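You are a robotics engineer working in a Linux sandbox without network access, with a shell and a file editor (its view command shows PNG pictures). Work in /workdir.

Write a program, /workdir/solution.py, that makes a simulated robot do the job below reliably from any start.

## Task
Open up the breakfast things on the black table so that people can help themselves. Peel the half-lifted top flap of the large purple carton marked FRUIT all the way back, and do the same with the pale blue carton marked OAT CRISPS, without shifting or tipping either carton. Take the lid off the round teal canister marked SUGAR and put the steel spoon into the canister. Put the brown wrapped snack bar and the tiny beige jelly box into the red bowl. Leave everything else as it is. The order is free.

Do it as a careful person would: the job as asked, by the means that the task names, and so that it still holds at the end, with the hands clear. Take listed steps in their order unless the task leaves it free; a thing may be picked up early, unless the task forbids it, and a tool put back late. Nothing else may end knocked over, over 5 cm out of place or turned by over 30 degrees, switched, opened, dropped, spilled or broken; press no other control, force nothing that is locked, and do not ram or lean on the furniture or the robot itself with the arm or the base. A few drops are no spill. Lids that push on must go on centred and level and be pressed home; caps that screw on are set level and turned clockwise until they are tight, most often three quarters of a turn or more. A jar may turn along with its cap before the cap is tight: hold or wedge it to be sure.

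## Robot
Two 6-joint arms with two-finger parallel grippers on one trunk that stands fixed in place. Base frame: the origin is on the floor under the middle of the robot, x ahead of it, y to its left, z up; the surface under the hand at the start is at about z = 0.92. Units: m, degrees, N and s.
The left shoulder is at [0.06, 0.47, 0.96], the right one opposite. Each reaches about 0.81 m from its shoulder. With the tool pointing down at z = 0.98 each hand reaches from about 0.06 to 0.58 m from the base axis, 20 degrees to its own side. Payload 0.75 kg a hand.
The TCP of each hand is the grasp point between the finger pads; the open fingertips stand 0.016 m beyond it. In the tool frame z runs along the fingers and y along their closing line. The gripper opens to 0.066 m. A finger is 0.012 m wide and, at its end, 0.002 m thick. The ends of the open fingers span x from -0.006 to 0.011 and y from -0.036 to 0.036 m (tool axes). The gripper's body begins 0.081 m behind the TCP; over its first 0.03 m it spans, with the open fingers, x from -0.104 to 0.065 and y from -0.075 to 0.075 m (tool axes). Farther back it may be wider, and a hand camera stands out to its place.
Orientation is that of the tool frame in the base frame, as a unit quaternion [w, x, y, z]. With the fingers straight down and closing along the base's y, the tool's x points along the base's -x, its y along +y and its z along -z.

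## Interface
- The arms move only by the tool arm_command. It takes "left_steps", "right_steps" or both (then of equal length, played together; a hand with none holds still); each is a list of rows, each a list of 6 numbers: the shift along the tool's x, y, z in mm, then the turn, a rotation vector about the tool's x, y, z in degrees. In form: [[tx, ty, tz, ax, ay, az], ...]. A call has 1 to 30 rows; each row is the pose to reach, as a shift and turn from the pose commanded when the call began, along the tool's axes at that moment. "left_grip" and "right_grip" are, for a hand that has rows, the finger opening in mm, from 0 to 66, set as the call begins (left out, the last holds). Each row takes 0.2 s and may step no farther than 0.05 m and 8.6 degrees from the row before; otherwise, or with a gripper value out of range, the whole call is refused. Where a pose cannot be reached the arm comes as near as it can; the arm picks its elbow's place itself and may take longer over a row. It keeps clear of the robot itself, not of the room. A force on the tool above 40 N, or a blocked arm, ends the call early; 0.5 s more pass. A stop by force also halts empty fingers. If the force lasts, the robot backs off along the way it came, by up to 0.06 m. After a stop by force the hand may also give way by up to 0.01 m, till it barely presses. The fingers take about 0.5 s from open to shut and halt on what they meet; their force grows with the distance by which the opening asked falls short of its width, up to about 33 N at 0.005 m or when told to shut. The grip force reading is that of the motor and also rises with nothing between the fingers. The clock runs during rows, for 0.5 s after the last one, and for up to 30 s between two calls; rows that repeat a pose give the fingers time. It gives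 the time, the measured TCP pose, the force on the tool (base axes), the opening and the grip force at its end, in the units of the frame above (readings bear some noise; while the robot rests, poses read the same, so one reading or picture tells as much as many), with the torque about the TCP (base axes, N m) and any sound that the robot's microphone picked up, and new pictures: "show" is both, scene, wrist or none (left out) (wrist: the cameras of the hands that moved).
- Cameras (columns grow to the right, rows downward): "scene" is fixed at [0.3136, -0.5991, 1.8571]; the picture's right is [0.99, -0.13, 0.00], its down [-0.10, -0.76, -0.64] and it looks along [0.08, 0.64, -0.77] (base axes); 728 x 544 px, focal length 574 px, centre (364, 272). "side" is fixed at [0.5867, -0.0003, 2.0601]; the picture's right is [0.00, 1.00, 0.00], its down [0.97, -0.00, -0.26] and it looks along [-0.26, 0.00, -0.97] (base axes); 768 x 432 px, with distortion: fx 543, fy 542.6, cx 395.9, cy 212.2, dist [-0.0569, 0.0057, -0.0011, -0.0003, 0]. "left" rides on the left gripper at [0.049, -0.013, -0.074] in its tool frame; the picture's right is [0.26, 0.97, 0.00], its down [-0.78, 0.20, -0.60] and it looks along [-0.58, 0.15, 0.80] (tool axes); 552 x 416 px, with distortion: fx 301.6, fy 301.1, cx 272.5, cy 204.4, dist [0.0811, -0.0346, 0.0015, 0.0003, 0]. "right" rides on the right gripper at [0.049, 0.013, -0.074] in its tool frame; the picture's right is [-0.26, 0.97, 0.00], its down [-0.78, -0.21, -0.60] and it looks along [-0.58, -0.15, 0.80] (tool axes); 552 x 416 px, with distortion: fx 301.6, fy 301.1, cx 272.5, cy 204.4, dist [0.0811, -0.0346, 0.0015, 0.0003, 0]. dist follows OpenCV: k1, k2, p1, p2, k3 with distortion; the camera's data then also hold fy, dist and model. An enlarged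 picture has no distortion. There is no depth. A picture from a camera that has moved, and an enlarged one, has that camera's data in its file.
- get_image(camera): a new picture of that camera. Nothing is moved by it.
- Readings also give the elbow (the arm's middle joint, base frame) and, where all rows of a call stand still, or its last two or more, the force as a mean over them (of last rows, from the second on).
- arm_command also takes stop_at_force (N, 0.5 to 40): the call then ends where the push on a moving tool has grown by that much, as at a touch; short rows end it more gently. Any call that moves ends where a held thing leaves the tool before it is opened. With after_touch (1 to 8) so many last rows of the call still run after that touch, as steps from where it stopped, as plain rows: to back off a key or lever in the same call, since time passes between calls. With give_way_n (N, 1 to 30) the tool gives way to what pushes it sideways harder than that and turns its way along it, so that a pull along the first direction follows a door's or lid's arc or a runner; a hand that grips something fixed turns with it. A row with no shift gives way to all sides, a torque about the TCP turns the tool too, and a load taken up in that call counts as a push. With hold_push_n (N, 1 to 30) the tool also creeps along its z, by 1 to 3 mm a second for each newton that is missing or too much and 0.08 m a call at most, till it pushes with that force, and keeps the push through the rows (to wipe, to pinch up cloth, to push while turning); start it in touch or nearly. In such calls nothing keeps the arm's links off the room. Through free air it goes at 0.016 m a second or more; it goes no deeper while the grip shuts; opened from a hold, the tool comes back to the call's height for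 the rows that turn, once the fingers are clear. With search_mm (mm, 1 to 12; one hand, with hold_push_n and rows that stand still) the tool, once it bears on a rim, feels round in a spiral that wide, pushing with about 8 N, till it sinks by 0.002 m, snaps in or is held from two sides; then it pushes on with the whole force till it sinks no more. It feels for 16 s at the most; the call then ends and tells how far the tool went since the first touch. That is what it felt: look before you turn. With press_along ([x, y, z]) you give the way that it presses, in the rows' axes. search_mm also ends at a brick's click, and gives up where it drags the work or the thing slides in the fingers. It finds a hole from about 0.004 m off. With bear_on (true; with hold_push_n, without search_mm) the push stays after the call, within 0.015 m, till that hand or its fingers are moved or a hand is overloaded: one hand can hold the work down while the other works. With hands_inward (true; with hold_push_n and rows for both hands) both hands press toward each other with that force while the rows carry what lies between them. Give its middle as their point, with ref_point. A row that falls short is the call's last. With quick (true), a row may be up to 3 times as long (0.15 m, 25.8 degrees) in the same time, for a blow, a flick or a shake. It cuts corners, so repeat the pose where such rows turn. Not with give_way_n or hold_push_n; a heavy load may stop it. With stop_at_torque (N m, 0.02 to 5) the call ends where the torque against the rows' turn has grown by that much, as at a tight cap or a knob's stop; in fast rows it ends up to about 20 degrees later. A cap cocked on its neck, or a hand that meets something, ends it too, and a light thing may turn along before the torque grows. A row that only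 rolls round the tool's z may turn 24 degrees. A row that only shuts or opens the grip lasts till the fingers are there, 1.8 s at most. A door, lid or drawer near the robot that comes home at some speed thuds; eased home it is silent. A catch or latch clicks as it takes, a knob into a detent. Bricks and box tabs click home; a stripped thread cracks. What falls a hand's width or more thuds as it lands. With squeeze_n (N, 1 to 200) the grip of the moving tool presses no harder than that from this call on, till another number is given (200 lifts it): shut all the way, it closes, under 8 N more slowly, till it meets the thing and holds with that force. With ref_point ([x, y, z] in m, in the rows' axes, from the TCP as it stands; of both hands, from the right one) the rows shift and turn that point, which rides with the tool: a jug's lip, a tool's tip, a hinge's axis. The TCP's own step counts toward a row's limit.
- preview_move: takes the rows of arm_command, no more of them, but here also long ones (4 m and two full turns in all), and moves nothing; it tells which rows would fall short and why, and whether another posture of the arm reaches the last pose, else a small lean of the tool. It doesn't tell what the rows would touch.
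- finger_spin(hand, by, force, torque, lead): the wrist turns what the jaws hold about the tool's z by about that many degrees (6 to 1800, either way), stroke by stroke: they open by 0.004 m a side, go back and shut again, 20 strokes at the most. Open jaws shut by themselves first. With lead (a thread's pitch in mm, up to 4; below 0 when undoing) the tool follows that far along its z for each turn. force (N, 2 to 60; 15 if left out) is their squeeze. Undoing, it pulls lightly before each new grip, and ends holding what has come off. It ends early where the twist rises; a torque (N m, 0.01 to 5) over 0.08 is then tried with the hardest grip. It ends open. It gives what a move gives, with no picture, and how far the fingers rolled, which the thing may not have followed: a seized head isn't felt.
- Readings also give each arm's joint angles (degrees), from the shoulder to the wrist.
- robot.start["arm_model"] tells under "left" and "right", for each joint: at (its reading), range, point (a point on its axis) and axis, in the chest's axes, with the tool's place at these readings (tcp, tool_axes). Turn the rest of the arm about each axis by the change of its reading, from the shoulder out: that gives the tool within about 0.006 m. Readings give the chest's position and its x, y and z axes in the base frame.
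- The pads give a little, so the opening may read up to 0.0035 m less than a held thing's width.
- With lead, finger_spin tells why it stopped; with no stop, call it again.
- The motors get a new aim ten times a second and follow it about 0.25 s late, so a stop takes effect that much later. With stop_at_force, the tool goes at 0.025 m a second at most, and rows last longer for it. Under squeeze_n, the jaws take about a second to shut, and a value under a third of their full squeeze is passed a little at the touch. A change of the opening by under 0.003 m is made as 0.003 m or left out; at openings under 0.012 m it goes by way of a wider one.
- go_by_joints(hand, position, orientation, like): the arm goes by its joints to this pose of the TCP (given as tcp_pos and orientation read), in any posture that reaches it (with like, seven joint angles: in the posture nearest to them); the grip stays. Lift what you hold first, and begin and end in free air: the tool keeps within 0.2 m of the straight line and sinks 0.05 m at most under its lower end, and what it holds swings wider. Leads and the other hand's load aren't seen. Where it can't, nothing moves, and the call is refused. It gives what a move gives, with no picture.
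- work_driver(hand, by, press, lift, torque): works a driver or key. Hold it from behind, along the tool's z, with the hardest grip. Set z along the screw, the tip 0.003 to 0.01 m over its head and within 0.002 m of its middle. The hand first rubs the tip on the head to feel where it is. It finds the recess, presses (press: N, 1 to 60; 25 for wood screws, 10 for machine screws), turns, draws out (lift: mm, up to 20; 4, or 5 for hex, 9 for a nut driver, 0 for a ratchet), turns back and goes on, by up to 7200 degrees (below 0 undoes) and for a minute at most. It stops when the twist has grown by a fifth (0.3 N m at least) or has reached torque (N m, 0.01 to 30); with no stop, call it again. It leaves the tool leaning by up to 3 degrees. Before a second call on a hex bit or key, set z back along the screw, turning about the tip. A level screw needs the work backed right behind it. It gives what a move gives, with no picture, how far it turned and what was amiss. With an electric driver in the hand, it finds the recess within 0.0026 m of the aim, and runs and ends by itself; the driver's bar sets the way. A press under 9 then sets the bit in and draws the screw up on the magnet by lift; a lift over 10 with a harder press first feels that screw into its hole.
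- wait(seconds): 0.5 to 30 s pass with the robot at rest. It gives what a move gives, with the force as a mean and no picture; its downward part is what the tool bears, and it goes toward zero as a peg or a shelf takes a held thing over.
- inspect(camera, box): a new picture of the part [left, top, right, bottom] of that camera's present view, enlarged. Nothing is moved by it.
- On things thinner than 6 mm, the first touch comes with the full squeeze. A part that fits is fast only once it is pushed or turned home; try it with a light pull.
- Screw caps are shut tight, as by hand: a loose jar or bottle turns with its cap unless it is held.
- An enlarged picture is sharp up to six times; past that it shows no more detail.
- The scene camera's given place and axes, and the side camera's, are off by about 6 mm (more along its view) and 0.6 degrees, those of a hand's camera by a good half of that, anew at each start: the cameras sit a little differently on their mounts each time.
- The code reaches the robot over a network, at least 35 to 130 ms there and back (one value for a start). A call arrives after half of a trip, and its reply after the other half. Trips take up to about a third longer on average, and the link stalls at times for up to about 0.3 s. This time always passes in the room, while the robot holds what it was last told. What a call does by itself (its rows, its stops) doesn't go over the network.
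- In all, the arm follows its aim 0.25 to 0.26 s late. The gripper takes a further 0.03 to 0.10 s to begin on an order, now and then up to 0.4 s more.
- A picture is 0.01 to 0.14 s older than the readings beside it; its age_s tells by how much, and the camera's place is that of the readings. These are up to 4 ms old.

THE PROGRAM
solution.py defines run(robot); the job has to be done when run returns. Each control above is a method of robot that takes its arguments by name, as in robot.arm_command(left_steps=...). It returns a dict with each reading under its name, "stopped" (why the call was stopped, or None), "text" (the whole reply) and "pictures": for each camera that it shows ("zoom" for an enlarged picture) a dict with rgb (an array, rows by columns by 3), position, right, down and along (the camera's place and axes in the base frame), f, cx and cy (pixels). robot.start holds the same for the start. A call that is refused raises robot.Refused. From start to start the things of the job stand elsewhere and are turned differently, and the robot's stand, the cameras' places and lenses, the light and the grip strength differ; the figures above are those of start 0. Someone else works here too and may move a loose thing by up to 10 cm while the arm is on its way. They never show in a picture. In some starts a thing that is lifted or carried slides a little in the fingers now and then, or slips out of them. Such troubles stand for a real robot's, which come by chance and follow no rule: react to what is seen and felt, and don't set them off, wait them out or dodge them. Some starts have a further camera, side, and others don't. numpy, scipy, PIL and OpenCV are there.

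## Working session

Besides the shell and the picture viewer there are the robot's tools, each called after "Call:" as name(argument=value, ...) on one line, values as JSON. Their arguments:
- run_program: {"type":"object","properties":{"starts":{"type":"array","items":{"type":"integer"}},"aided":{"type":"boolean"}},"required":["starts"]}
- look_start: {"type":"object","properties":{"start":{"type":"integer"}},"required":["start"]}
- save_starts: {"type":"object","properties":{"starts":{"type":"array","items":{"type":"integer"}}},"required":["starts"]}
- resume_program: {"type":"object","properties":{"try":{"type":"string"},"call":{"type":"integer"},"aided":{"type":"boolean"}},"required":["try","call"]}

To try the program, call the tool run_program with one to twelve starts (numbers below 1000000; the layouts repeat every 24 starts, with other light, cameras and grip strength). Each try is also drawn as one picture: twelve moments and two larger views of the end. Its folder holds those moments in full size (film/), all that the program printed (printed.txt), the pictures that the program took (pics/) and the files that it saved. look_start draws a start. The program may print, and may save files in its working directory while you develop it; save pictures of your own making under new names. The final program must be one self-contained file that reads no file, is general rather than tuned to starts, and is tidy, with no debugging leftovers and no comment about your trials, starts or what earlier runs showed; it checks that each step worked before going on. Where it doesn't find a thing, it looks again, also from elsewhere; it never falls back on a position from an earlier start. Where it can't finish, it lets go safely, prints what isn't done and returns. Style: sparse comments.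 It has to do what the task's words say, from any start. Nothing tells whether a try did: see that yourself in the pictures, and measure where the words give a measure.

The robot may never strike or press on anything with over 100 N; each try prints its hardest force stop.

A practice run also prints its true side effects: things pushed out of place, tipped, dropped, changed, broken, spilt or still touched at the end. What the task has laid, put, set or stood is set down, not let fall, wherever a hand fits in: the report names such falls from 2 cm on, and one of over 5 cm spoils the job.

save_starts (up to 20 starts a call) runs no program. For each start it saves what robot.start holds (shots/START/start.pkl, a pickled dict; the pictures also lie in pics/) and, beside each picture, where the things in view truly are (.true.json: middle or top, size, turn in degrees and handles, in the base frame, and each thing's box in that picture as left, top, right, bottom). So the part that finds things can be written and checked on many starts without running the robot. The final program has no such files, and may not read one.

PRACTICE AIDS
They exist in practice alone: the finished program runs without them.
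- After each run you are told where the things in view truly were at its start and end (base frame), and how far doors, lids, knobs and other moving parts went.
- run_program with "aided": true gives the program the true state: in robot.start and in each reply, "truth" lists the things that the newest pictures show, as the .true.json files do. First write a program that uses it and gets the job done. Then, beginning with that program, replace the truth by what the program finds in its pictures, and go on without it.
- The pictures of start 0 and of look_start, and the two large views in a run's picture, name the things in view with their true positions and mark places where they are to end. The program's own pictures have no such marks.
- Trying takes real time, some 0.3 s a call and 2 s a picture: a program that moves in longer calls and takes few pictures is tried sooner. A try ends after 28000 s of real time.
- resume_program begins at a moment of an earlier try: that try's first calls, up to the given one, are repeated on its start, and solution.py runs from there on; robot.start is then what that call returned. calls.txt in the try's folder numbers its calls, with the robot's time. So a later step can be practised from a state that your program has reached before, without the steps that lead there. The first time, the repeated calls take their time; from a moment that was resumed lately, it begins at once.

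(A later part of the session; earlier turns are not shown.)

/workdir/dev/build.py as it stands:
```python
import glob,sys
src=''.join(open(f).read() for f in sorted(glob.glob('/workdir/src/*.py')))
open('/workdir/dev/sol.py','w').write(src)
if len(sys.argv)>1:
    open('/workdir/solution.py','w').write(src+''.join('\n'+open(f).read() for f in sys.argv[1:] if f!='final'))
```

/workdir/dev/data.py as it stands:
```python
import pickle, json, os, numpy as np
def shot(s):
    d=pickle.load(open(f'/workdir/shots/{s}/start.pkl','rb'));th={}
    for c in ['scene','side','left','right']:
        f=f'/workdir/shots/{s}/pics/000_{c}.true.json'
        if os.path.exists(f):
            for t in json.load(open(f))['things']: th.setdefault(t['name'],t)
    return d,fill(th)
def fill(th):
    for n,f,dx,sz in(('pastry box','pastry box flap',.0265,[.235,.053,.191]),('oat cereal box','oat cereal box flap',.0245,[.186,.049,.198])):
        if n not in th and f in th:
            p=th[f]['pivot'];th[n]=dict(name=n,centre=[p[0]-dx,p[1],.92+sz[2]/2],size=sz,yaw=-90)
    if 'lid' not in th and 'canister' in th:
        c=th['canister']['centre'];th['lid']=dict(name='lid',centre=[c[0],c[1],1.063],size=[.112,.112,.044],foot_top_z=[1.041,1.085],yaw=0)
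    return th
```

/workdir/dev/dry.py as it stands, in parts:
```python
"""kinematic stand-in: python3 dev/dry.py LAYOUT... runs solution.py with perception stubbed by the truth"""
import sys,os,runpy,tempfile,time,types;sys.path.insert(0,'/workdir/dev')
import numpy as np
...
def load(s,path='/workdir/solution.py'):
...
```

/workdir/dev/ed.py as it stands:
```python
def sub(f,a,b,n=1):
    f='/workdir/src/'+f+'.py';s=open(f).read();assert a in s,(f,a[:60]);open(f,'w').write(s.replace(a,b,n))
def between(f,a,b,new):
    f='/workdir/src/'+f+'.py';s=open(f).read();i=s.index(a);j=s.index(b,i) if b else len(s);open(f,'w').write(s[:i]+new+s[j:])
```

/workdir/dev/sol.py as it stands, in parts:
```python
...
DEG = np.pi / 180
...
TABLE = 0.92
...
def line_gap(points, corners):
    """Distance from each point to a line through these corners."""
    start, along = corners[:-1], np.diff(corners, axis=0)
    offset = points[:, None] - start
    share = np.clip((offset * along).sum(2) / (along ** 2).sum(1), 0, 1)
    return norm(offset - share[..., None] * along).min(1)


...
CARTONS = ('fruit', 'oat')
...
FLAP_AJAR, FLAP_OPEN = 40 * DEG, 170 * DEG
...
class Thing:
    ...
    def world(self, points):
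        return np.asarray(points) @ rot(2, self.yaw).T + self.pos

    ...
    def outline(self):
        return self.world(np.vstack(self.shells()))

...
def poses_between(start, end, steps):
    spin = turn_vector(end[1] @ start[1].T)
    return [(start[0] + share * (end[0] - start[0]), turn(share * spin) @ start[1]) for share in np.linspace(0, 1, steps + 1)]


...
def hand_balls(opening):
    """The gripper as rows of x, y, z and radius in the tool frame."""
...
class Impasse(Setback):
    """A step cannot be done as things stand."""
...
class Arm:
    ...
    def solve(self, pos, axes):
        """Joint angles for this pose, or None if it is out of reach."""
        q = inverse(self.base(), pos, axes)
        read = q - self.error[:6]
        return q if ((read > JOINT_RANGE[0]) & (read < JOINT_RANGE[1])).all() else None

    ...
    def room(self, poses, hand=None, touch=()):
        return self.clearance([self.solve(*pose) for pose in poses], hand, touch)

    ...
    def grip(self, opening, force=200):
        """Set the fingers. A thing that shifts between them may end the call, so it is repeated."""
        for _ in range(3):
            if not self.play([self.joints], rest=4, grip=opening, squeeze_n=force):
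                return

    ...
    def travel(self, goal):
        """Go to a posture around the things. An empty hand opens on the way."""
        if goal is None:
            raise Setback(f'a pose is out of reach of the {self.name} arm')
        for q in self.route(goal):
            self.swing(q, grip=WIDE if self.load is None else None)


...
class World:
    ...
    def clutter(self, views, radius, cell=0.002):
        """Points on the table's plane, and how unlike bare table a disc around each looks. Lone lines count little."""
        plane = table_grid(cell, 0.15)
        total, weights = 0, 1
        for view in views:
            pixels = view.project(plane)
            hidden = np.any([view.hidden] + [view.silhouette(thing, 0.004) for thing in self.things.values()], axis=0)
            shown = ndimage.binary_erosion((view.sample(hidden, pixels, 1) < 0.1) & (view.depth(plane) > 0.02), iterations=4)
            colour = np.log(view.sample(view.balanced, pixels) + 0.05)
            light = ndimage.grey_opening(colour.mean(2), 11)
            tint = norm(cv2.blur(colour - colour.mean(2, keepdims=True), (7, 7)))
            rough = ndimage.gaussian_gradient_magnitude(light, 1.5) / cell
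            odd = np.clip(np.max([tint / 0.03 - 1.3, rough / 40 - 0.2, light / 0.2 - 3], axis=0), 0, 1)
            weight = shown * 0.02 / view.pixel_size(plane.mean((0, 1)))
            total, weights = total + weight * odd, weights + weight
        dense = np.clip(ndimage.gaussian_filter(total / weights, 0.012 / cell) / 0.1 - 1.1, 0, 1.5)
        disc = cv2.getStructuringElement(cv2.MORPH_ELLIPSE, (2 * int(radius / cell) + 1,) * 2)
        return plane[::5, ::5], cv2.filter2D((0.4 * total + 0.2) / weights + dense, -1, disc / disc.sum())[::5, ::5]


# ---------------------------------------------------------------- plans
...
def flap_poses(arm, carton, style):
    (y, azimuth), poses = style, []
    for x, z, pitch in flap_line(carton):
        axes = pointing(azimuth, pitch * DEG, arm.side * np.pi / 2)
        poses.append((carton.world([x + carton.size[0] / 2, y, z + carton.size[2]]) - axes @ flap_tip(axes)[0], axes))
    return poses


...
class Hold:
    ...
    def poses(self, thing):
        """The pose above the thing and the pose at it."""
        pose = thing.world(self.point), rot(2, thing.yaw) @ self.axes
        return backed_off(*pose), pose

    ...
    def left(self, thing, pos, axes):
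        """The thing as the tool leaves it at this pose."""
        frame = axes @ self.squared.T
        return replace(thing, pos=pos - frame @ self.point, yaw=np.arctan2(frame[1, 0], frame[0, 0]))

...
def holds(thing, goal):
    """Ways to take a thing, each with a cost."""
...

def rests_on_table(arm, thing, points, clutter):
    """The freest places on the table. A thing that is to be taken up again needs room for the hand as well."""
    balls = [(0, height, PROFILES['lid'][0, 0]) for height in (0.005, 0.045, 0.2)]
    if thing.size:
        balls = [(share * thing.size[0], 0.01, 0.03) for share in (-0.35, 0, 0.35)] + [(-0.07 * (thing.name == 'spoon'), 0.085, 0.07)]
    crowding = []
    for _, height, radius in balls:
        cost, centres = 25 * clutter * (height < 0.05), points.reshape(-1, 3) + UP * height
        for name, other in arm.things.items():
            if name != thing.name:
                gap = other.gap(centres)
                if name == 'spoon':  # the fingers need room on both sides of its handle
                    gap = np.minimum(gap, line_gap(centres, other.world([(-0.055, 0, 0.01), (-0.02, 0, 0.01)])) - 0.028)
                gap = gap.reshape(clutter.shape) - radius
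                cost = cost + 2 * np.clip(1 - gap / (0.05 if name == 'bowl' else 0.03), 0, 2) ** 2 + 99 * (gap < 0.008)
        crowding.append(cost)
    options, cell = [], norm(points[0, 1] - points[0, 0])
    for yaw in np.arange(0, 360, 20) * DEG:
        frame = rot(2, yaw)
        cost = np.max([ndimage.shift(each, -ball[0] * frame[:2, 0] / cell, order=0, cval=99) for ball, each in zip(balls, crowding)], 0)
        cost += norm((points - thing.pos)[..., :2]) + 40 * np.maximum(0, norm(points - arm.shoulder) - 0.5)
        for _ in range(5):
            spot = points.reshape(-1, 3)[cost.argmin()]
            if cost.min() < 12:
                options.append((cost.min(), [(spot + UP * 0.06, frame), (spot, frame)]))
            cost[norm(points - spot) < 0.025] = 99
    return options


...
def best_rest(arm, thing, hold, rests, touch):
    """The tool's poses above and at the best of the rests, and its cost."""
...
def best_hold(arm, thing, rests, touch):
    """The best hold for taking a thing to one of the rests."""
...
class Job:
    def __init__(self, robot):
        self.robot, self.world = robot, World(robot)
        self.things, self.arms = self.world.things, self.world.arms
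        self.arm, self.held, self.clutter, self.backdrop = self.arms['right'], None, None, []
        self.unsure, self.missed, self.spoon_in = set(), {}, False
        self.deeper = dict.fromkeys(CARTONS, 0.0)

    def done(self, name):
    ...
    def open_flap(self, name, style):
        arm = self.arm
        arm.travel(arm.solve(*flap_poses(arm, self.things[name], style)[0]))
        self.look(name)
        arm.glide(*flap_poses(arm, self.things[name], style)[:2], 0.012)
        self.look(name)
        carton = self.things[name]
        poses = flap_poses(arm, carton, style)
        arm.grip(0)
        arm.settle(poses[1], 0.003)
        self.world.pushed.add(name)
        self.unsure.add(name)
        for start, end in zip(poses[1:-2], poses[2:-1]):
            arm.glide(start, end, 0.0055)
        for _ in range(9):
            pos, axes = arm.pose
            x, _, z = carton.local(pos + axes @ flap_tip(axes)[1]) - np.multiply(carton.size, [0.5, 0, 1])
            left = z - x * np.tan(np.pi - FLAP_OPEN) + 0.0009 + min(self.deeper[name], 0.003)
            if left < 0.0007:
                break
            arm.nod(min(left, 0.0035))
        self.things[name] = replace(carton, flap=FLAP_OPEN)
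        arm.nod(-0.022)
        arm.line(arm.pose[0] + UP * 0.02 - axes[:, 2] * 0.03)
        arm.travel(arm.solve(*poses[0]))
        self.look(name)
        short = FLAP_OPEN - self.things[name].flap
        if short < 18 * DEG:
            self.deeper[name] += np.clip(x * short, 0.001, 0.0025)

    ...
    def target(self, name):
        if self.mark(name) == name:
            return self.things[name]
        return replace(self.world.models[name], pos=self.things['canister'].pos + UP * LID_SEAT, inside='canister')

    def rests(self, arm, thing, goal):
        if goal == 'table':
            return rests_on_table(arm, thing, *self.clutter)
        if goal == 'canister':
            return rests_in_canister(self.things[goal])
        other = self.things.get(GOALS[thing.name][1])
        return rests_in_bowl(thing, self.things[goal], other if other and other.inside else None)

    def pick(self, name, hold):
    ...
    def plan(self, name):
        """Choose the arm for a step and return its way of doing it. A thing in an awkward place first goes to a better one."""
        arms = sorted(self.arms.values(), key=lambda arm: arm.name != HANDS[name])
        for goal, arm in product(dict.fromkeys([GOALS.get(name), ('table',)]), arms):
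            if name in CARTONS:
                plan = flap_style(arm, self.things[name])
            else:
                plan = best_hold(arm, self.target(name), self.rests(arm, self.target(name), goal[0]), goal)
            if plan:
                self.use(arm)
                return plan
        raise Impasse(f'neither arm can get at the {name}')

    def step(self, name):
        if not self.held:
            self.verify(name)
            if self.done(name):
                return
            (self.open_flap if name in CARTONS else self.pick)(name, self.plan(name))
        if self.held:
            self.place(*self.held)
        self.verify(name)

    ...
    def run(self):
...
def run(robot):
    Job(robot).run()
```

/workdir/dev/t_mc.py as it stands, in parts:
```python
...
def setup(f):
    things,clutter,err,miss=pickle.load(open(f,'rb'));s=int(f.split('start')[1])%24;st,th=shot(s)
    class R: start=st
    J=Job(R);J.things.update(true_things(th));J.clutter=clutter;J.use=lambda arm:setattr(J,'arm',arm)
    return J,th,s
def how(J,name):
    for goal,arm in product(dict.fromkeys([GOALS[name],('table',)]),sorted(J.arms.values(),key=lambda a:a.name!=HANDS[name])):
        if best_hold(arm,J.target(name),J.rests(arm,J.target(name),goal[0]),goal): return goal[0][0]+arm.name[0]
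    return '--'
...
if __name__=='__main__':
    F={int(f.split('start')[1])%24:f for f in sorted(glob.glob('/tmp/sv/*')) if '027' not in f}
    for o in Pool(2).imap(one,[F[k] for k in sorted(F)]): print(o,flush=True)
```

```bash
kill -- -$(cat /tmp/bash_jobs.1000/e6e5742473aa/pid); cd /workdir && cp -r src dev/src_v3 && python3 - <<'E'
import sys;sys.path.insert(0,'/workdir/dev')
from ed import *
sub('h_plan','''def rests_on_table(arm''','''def handle_gap(spoon, points):
    """Distance to the room that the fingers need on both sides of the spoon's handle."""
    return line_gap(points, spoon.world([(-0.055, 0, 0.01), (-0.02, 0, 0.01)])) - 0.028


def rests_on_table(arm''')
sub('h_plan','''                gap = other.gap(centres)
                if name == 'spoon':  # the fingers need room on both sides of its handle
                    gap = np.minimum(gap, line_gap(centres, other.world([(-0.055, 0, 0.01), (-0.02, 0, 0.01)])) - 0.028)
''','''                gap = np.minimum(other.gap(centres), handle_gap(other, centres) if name == 'spoon' else 1)
''')
sub('i_job','''                return plan
        raise Impasse(f'neither arm can get at the {name}')
''','''                return name, plan
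        if name == 'spoon' and 'lid' in self.things and handle_gap(self.things[name], self.things['lid'].outline()).min() < 0.01:
            return self.plan('lid')
        raise Impasse(f'neither arm can get at the {name}')
''')
sub('i_job','''        """Choose the arm for a step and return its way of doing it. A thing in an awkward place first goes to a better one."""''',
'''        """Choose the arm for a step; returns what it has to move, and how. A thing in an awkward place first goes to a better one."""''')
sub('i_job','''self.pick)(name, self.plan(name))''','''self.pick)(*self.plan(name))''')
sub('i_job','''        self.deeper = dict.fromkeys(CARTONS, 0.0)
''','''        self.deeper, self.slips = dict.fromkeys(CARTONS, 0.0), dict.fromkeys(CARTONS, 0)
''')
sub('i_job','''        arm = self.arm
        arm.travel(arm.solve(*flap_poses(arm, self.things[name], style)[0]))
''','''        arm = self.arm
        if self.slips[name] > 2:
            raise Impasse(f'the flap of the {name} carton keeps slipping off the fingers')
        arm.travel(arm.solve(*flap_poses(arm, self.things[name], style)[0]))
''')
sub('i_job','''        poses = flap_poses(arm, carton, style)
        arm.grip(0)
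''','''        poses = flap_poses(arm, replace(carton, pos=carton.world(np.array([0.003, 0, -0.001]) * self.slips[name])), style)
        arm.grip(0)
''')
sub('i_job','''        if short < 18 * DEG:
''','''        self.slips[name] += short > 100 * DEG
        if short < 18 * DEG:
''')
E
grep -n "\.plan(" dev/*.py | head; python3 dev/build.py final; export OMP_NUM_THREADS=1; cat > dev/dry_mv.py <<'E'
"""python3 dev/dry_mv.py L,x,y,yaw ... : spoon is moved there after the lid is down"""
from dry import *
def one(a):
    s,x,y,yaw=map(float,a.split(','));G,R,T=load(int(s));J=G['Job'](R);att=G['Job'].attempt;pick=G['Job'].pick;log=[]
    def attempt(j,name):
        if name=='spoon' and not log[-1].startswith('spoon') and 'mv' not in log:
            j.things['spoon'].pos[:2]=x,y;j.things['spoon'].yaw=yaw*np.pi/180;log.append('mv');log.append('gap%.3f'%G['handle_gap'](j.things['spoon'],j.things['lid'].outline()).min())
        att(j,name)
    def pk(j,name,h): log.append(name+j.arm.name[0]);pick(j,name,h)
    G['Job'].attempt=attempt;G['Job'].pick=pk
    import io,contextlib;f=io.StringIO()
    with contextlib.redirect_stdout(f): J.run()
    return a+' '+' '.join(log)+' '+'; '.join(dict.fromkeys(f.getvalue().split('\n')))
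from multiprocessing import Pool
for o in Pool(2).imap(one,sys.argv[1:]): print(o,flush=True)
E
cd dev && timeout 560 python3 dry_mv.py 0,0.327,0.263,164 0,0.422,0.271,164 4,0.407,0.299,11 6,0.456,0.276,-5 10,0.397,0.300,158 0,0.366,0.270,164
```

```text
dev/final_v1.py:1620:            (self.open_flap if name in CARTONS else self.pick)(name, self.plan(name))
dev/final_v2.py:1648:            (self.open_flap if name in CARTONS else self.pick)(name, self.plan(name))
dev/sol.py:1665:            (self.open_flap if name in CARTONS else self.pick)(name, self.plan(name))
0,0.327,0.263,164 barr jellyr lidl mv gap0.084 spoonl spoonl All done.; 
0,0.422,0.271,164 barr jellyr lidl mv gap0.051 spoonl spoonl All done.; 
4,0.407,0.299,11 barr jellyr lidl mv gap-0.004 lidl spoonl All done.; 
6,0.456,0.276,-5 barr jellyr lidl mv gap-0.011 Setback: neither arm can get at the lid; Not done: spoon into the canister.; 
10,0.397,0.300,158 barr jellyr lidl mv gap-0.017 spoonl All done.; 
0,0.366,0.270,164 barr jellyr lidl mv gap0.065 spoonl spoonl All done.; 
```

```bash
cd /workdir && python3 dev/build.py >/dev/null; cd dev; export OMP_NUM_THREADS=1; cat > t_mv.py <<'E'
from t_mc import *
F={int(f.split('start')[1])%24:f for f in sorted(glob.glob('/tmp/sv/*')) if '027' not in f}
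def two(a):
    s,x,y,yaw=map(float,a.split(','));J,th,s=setup(F[int(s)])
    for n in CARTONS: J.things[n].flap=FLAP_OPEN
    for n in('bar','jelly'): J.things.pop(n)
    lid=J.target('lid');arm=J.arms['left'];hold=best_hold(arm,lid,J.rests(arm,lid,'table'),('table',));J.things['canister'].covered=False
    way,c=best_rest(arm,lid,hold,J.rests(arm,lid,'table'),('table',));J.things['lid']=lid=replace(hold.left(lid,*way[1]),inside='')
    sp=J.things['spoon']=replace(J.things['spoon'],pos=np.array([x,y,TABLE]),yaw=yaw*DEG)
    out='%s lid %s gap %.3f / %.3f rests %d'%(a,lid.pos[:2].round(3),handle_gap(sp,lid.outline()).min(),lid.gap(sp.outline()).min(),len(J.rests(arm,lid,'table')))
    hold=best_hold(arm,lid,J.rests(arm,lid,'table'),('table',))
    if not hold: return out+' no lid hold'
    pl=copy(arm);pl.things={n:t for n,t in J.things.items() if n!='lid'}
    way,c=best_rest(pl,lid,hold,J.rests(arm,lid,'table'),('table',));J.things['lid']=lid=replace(hold.left(lid,*way[1]),inside='')
    return out+' -> %s cost %.1f '%(lid.pos[:2].round(3),c)+how(J,'spoon')
for o in Pool(2).imap(two,sys.argv[1:]): print(o,flush=True)
E
timeout 560 python3 t_mv.py 0,0.327,0.263,164 0,0.422,0.271,164 4,0.407,0.299,11 6,0.456,0.276,-5 10,0.397,0.300,158 0,0.366,0.270,164 0,0.418,0.306,164 0,0.316,0.260,164
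```

```text
Traceback (most recent call last):
  File "/workdir/dev/t_mv.py", line 1, in <module>
    from t_mc import *
  File "/workdir/dev/t_mc.py", line 4, in <module>
    NAME,N=sys.argv[1],int(sys.argv[2])
                       ~~~^^^^^^^^^^^^^
ValueError: invalid literal for int() with base 10: '0,0.422,0.271,164'
```

```bash
cd /workdir/dev; export OMP_NUM_THREADS=1; sed -i 's/^NAME,N=sys.argv\[1\],int(sys.argv\[2\])/if __name__=="__main__": NAME,N=sys.argv[1],int(sys.argv[2])/' t_mc.py; timeout 560 python3 t_mv.py 0,0.327,0.263,164 0,0.422,0.271,164 4,0.407,0.299,11 6,0.456,0.276,-5 10,0.397,0.300,158 0,0.366,0.270,164 0,0.418,0.306,164 0,0.316,0.260,164
```

```text
0,0.327,0.263,164 lid [0.44 0.39] gap 0.071 / 0.090 rests 90 -> [0.39 0.38] cost 0.6 --
0,0.422,0.271,164 lid [0.44 0.39] gap 0.041 / 0.050 rests 90 -> [0.4  0.38] cost 0.7 --
4,0.407,0.299,11 lid [0.36 0.37] gap -0.004 / 0.017 rests 90 -> [0.35 0.39] cost 0.7 cl
6,0.456,0.276,-5 lid [0.42 0.35] gap -0.012 / 0.011 rests 90 no lid hold
10,0.397,0.300,158 lid [0.46 0.35] gap -0.012 / 0.010 rests 90 no lid hold
0,0.366,0.270,164 lid [0.44 0.39] gap 0.052 / 0.075 rests 90 -> [0.39 0.38] cost 0.6 --
0,0.418,0.306,164 lid [0.44 0.39] gap 0.006 / 0.026 rests 90 -> [0.4 0.4] cost 4.2 --
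0,0.316,0.260,164 lid [0.44 0.39] gap 0.078 / 0.097 rests 90 -> [0.39 0.38] cost 0.6 --
```

```bash
cd /workdir/dev; export OMP_NUM_THREADS=1; cat > t_mv2.py <<'E'
from t_mc import *
F={int(f.split('start')[1])%24:f for f in sorted(glob.glob('/tmp/sv/*')) if '027' not in f}
def two(a):
    s,x,y,yaw=map(float,a.split(','));J,th,s=setup(F[int(s)])
    for n in CARTONS: J.things[n].flap=FLAP_OPEN
    for n in('bar','jelly'): J.things.pop(n)
    lid=J.target('lid');arm=J.arms['left'];hold=best_hold(arm,lid,J.rests(arm,lid,'table'),('table',));J.things['canister'].covered=False
    way,c=best_rest(arm,lid,hold,J.rests(arm,lid,'table'),('table',));J.things['lid']=lid=replace(hold.left(lid,*way[1]),inside='')
    sp=J.things['spoon']=replace(J.things['spoon'],pos=np.array([x,y,TABLE]),yaw=yaw*DEG)
    R=[]
    for c,h in holds(lid,'table'):
        P=h.poses(lid)
        if all(arm.solve(*p) is not None for p in P): R.append(arm.room(poses_between(*P,2),hand_balls(h.opening),('table','lid','')))
    sq=h.left(lid,*P[1]).outline()
    print(a,len(R),np.round(sorted(R)[-3:],4),{n:round(o.gap(sq).min(),4) for n,o in J.things.items()},lid.yaw,lid.pos,[ (round(c,1),w[1][0][:2].round(2)) for c,w in sorted(J.rests(arm,lid,'table'),key=lambda o:o[0])[::18]])
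    print([ (round(c,1),w[1][0][:2].round(2).tolist(),round(np.arctan2(w[1][1][1,0],w[1][1][0,0])/DEG)) for c,w in sorted(J.rests(arm,sp,'table'),key=lambda o:o[0])[::6]])
for a in sys.argv[1:]: two(a)
E
timeout 560 python3 t_mv2.py 6,0.456,0.276,-5 10,0.397,0.300,158 0,0.327,0.263,164
```

```text
6,0.456,0.276,-5 139 [0.05 0.05 0.05] {'fruit': np.float64(0.14), 'oat': np.float64(0.369), 'canister': np.float64(0.1847), 'bowl': np.float64(0.3409), 'spoon': np.float64(-0.0044), 'lid': np.float64(-0.002)} 0.6981317007977318 [0.42 0.35 0.92] [(np.float64(0.3), array([0.41, 0.4 ])), (np.float64(0.3), array([0.41, 0.43])), (np.float64(0.3), array([0.41, 0.46])), (np.float64(0.3), array([0.44, 0.46])), (np.float64(0.4), array([0.41, 0.49]))]
[(np.float64(0.6), [0.54, 0.36], -60), (np.float64(0.6), [0.48, 0.45], -40), (np.float64(0.7), [0.53, 0.39], -60), (np.float64(1.1), [0.49, 0.43], 160), (np.float64(1.3), [0.56, 0.4], -20), (np.float64(1.6), [0.51, 0.43], 100), (np.float64(2.1), [0.53, 0.36], 80), (np.float64(2.5), [0.54, 0.34], -120), (np.float64(2.8), [0.46, 0.46], 0), (np.float64(3.1), [0.58, 0.34], 40), (np.float64(3.4), [0.61, 0.33], -160), (np.float64(3.6), [0.53, 0.3], 40), (np.float64(3.9), [0.6, 0.31], 0), (np.float64(4.4), [0.5, 0.29], -140), (np.float64(5.4), [0.52, 0.29], 60)]
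10,0.397,0.300,158 133 [0.04 0.05 0.05] {'fruit': np.float64(0.0927), 'oat': np.float64(0.3577), 'canister': np.float64(0.2137), 'bowl': np.float64(0.3722), 'spoon': np.float64(-0.0048), 'lid': np.float64(-0.002)} 0.6981317007977318 [0.46 0.35 0.92] [(np.float64(0.2), array([0.46, 0.4 ])), (np.float64(0.2), array([0.49, 0.39])), (np.float64(0.2), array([0.43, 0.41])), (np.float64(0.2), array([0.4 , 0.42])), (np.float64(0.2), array([0.43, 0.44]))]
[(np.float64(0.9), [0.4, 0.44], 40), (np.float64(1.6), [0.41, 0.44], 20), (np.float64(1.9), [0.36, 0.35], -80), (np.float64(2.1), [0.4, 0.47], -160), (np.float64(2.2), [0.36, 0.4], 80), (np.float64(2.2), [0.35, 0.32], -80), (np.float64(2.3), [0.48, 0.25], 20), (np.float64(2.6), [0.43, 0.21], -60), (np.float64(2.9), [0.54, 0.27], -160), (np.float64(3.1), [0.39, 0.26], 120), (np.float64(3.3), [0.39, 0.25], 140), (np.float64(3.8), [0.6, 0.34], 40), (np.float64(4.2), [0.59, 0.32], -120), (np.float64(4.3), [0.63, 0.32], 160), (np.float64(4.5), [0.63, 0.3], 180)]
0,0.327,0.263,164 136 [0.06 0.06 0.06] {'fruit': np.float64(0.05), 'oat': np.float64(0.2943), 'canister': np.float64(0.1238), 'bowl': np.float64(0.3202), 'spoon': np.float64(0.0783), 'lid': np.float64(-0.002)} 0.3490658503988659 [0.44 0.39 0.92] [(np.float64(0.5), array([0.39, 0.38])), (np.float64(0.9), array([0.36, 0.38])), (np.float64(1.1), array([0.42, 0.37])), (np.float64(1.5), array([0.43, 0.34])), (np.float64(1.6), array([0.4 , 0.35]))]
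[(np.float64(2.1), [0.42, 0.27], -40), (np.float64(4.3), [0.38, 0.31], -40), (np.float64(8.6), [0.7, 0.22], -100), (np.float64(8.8), [0.68, 0.2], -100), (np.float64(9.0), [0.73, 0.3], -140), (np.float64(9.1), [0.72, 0.24], 60), (np.float64(9.2), [0.72, 0.22], -80), (np.float64(9.3), [0.75, 0.32], -140), (np.float64(9.5), [0.7, 0.16], -80), (np.float64(9.6), [0.73, 0.22], 120), (np.float64(9.9), [0.73, 0.25], -160), (np.float64(10.0), [0.72, 0.17], -60), (np.float64(10.2), [0.75, 0.24], -40), (np.float64(10.3), [0.76, 0.26], -20), (np.float64(10.5), [0.77, 0.28], 180)]
```

View /workdir/start0/pics/000_side.png

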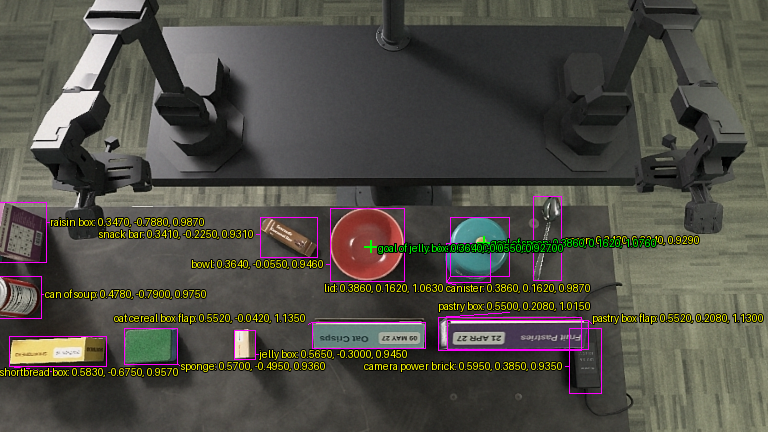

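```bash
cd /workdir && python3 dev/build.py final && OMP_NUM_THREADS=1 python3 dev/dry.py 2>&1 | awk '{print $NF}' | sort | uniq -c; cp solution.py dev/final_v3.py
```

```text
     24 done.
```

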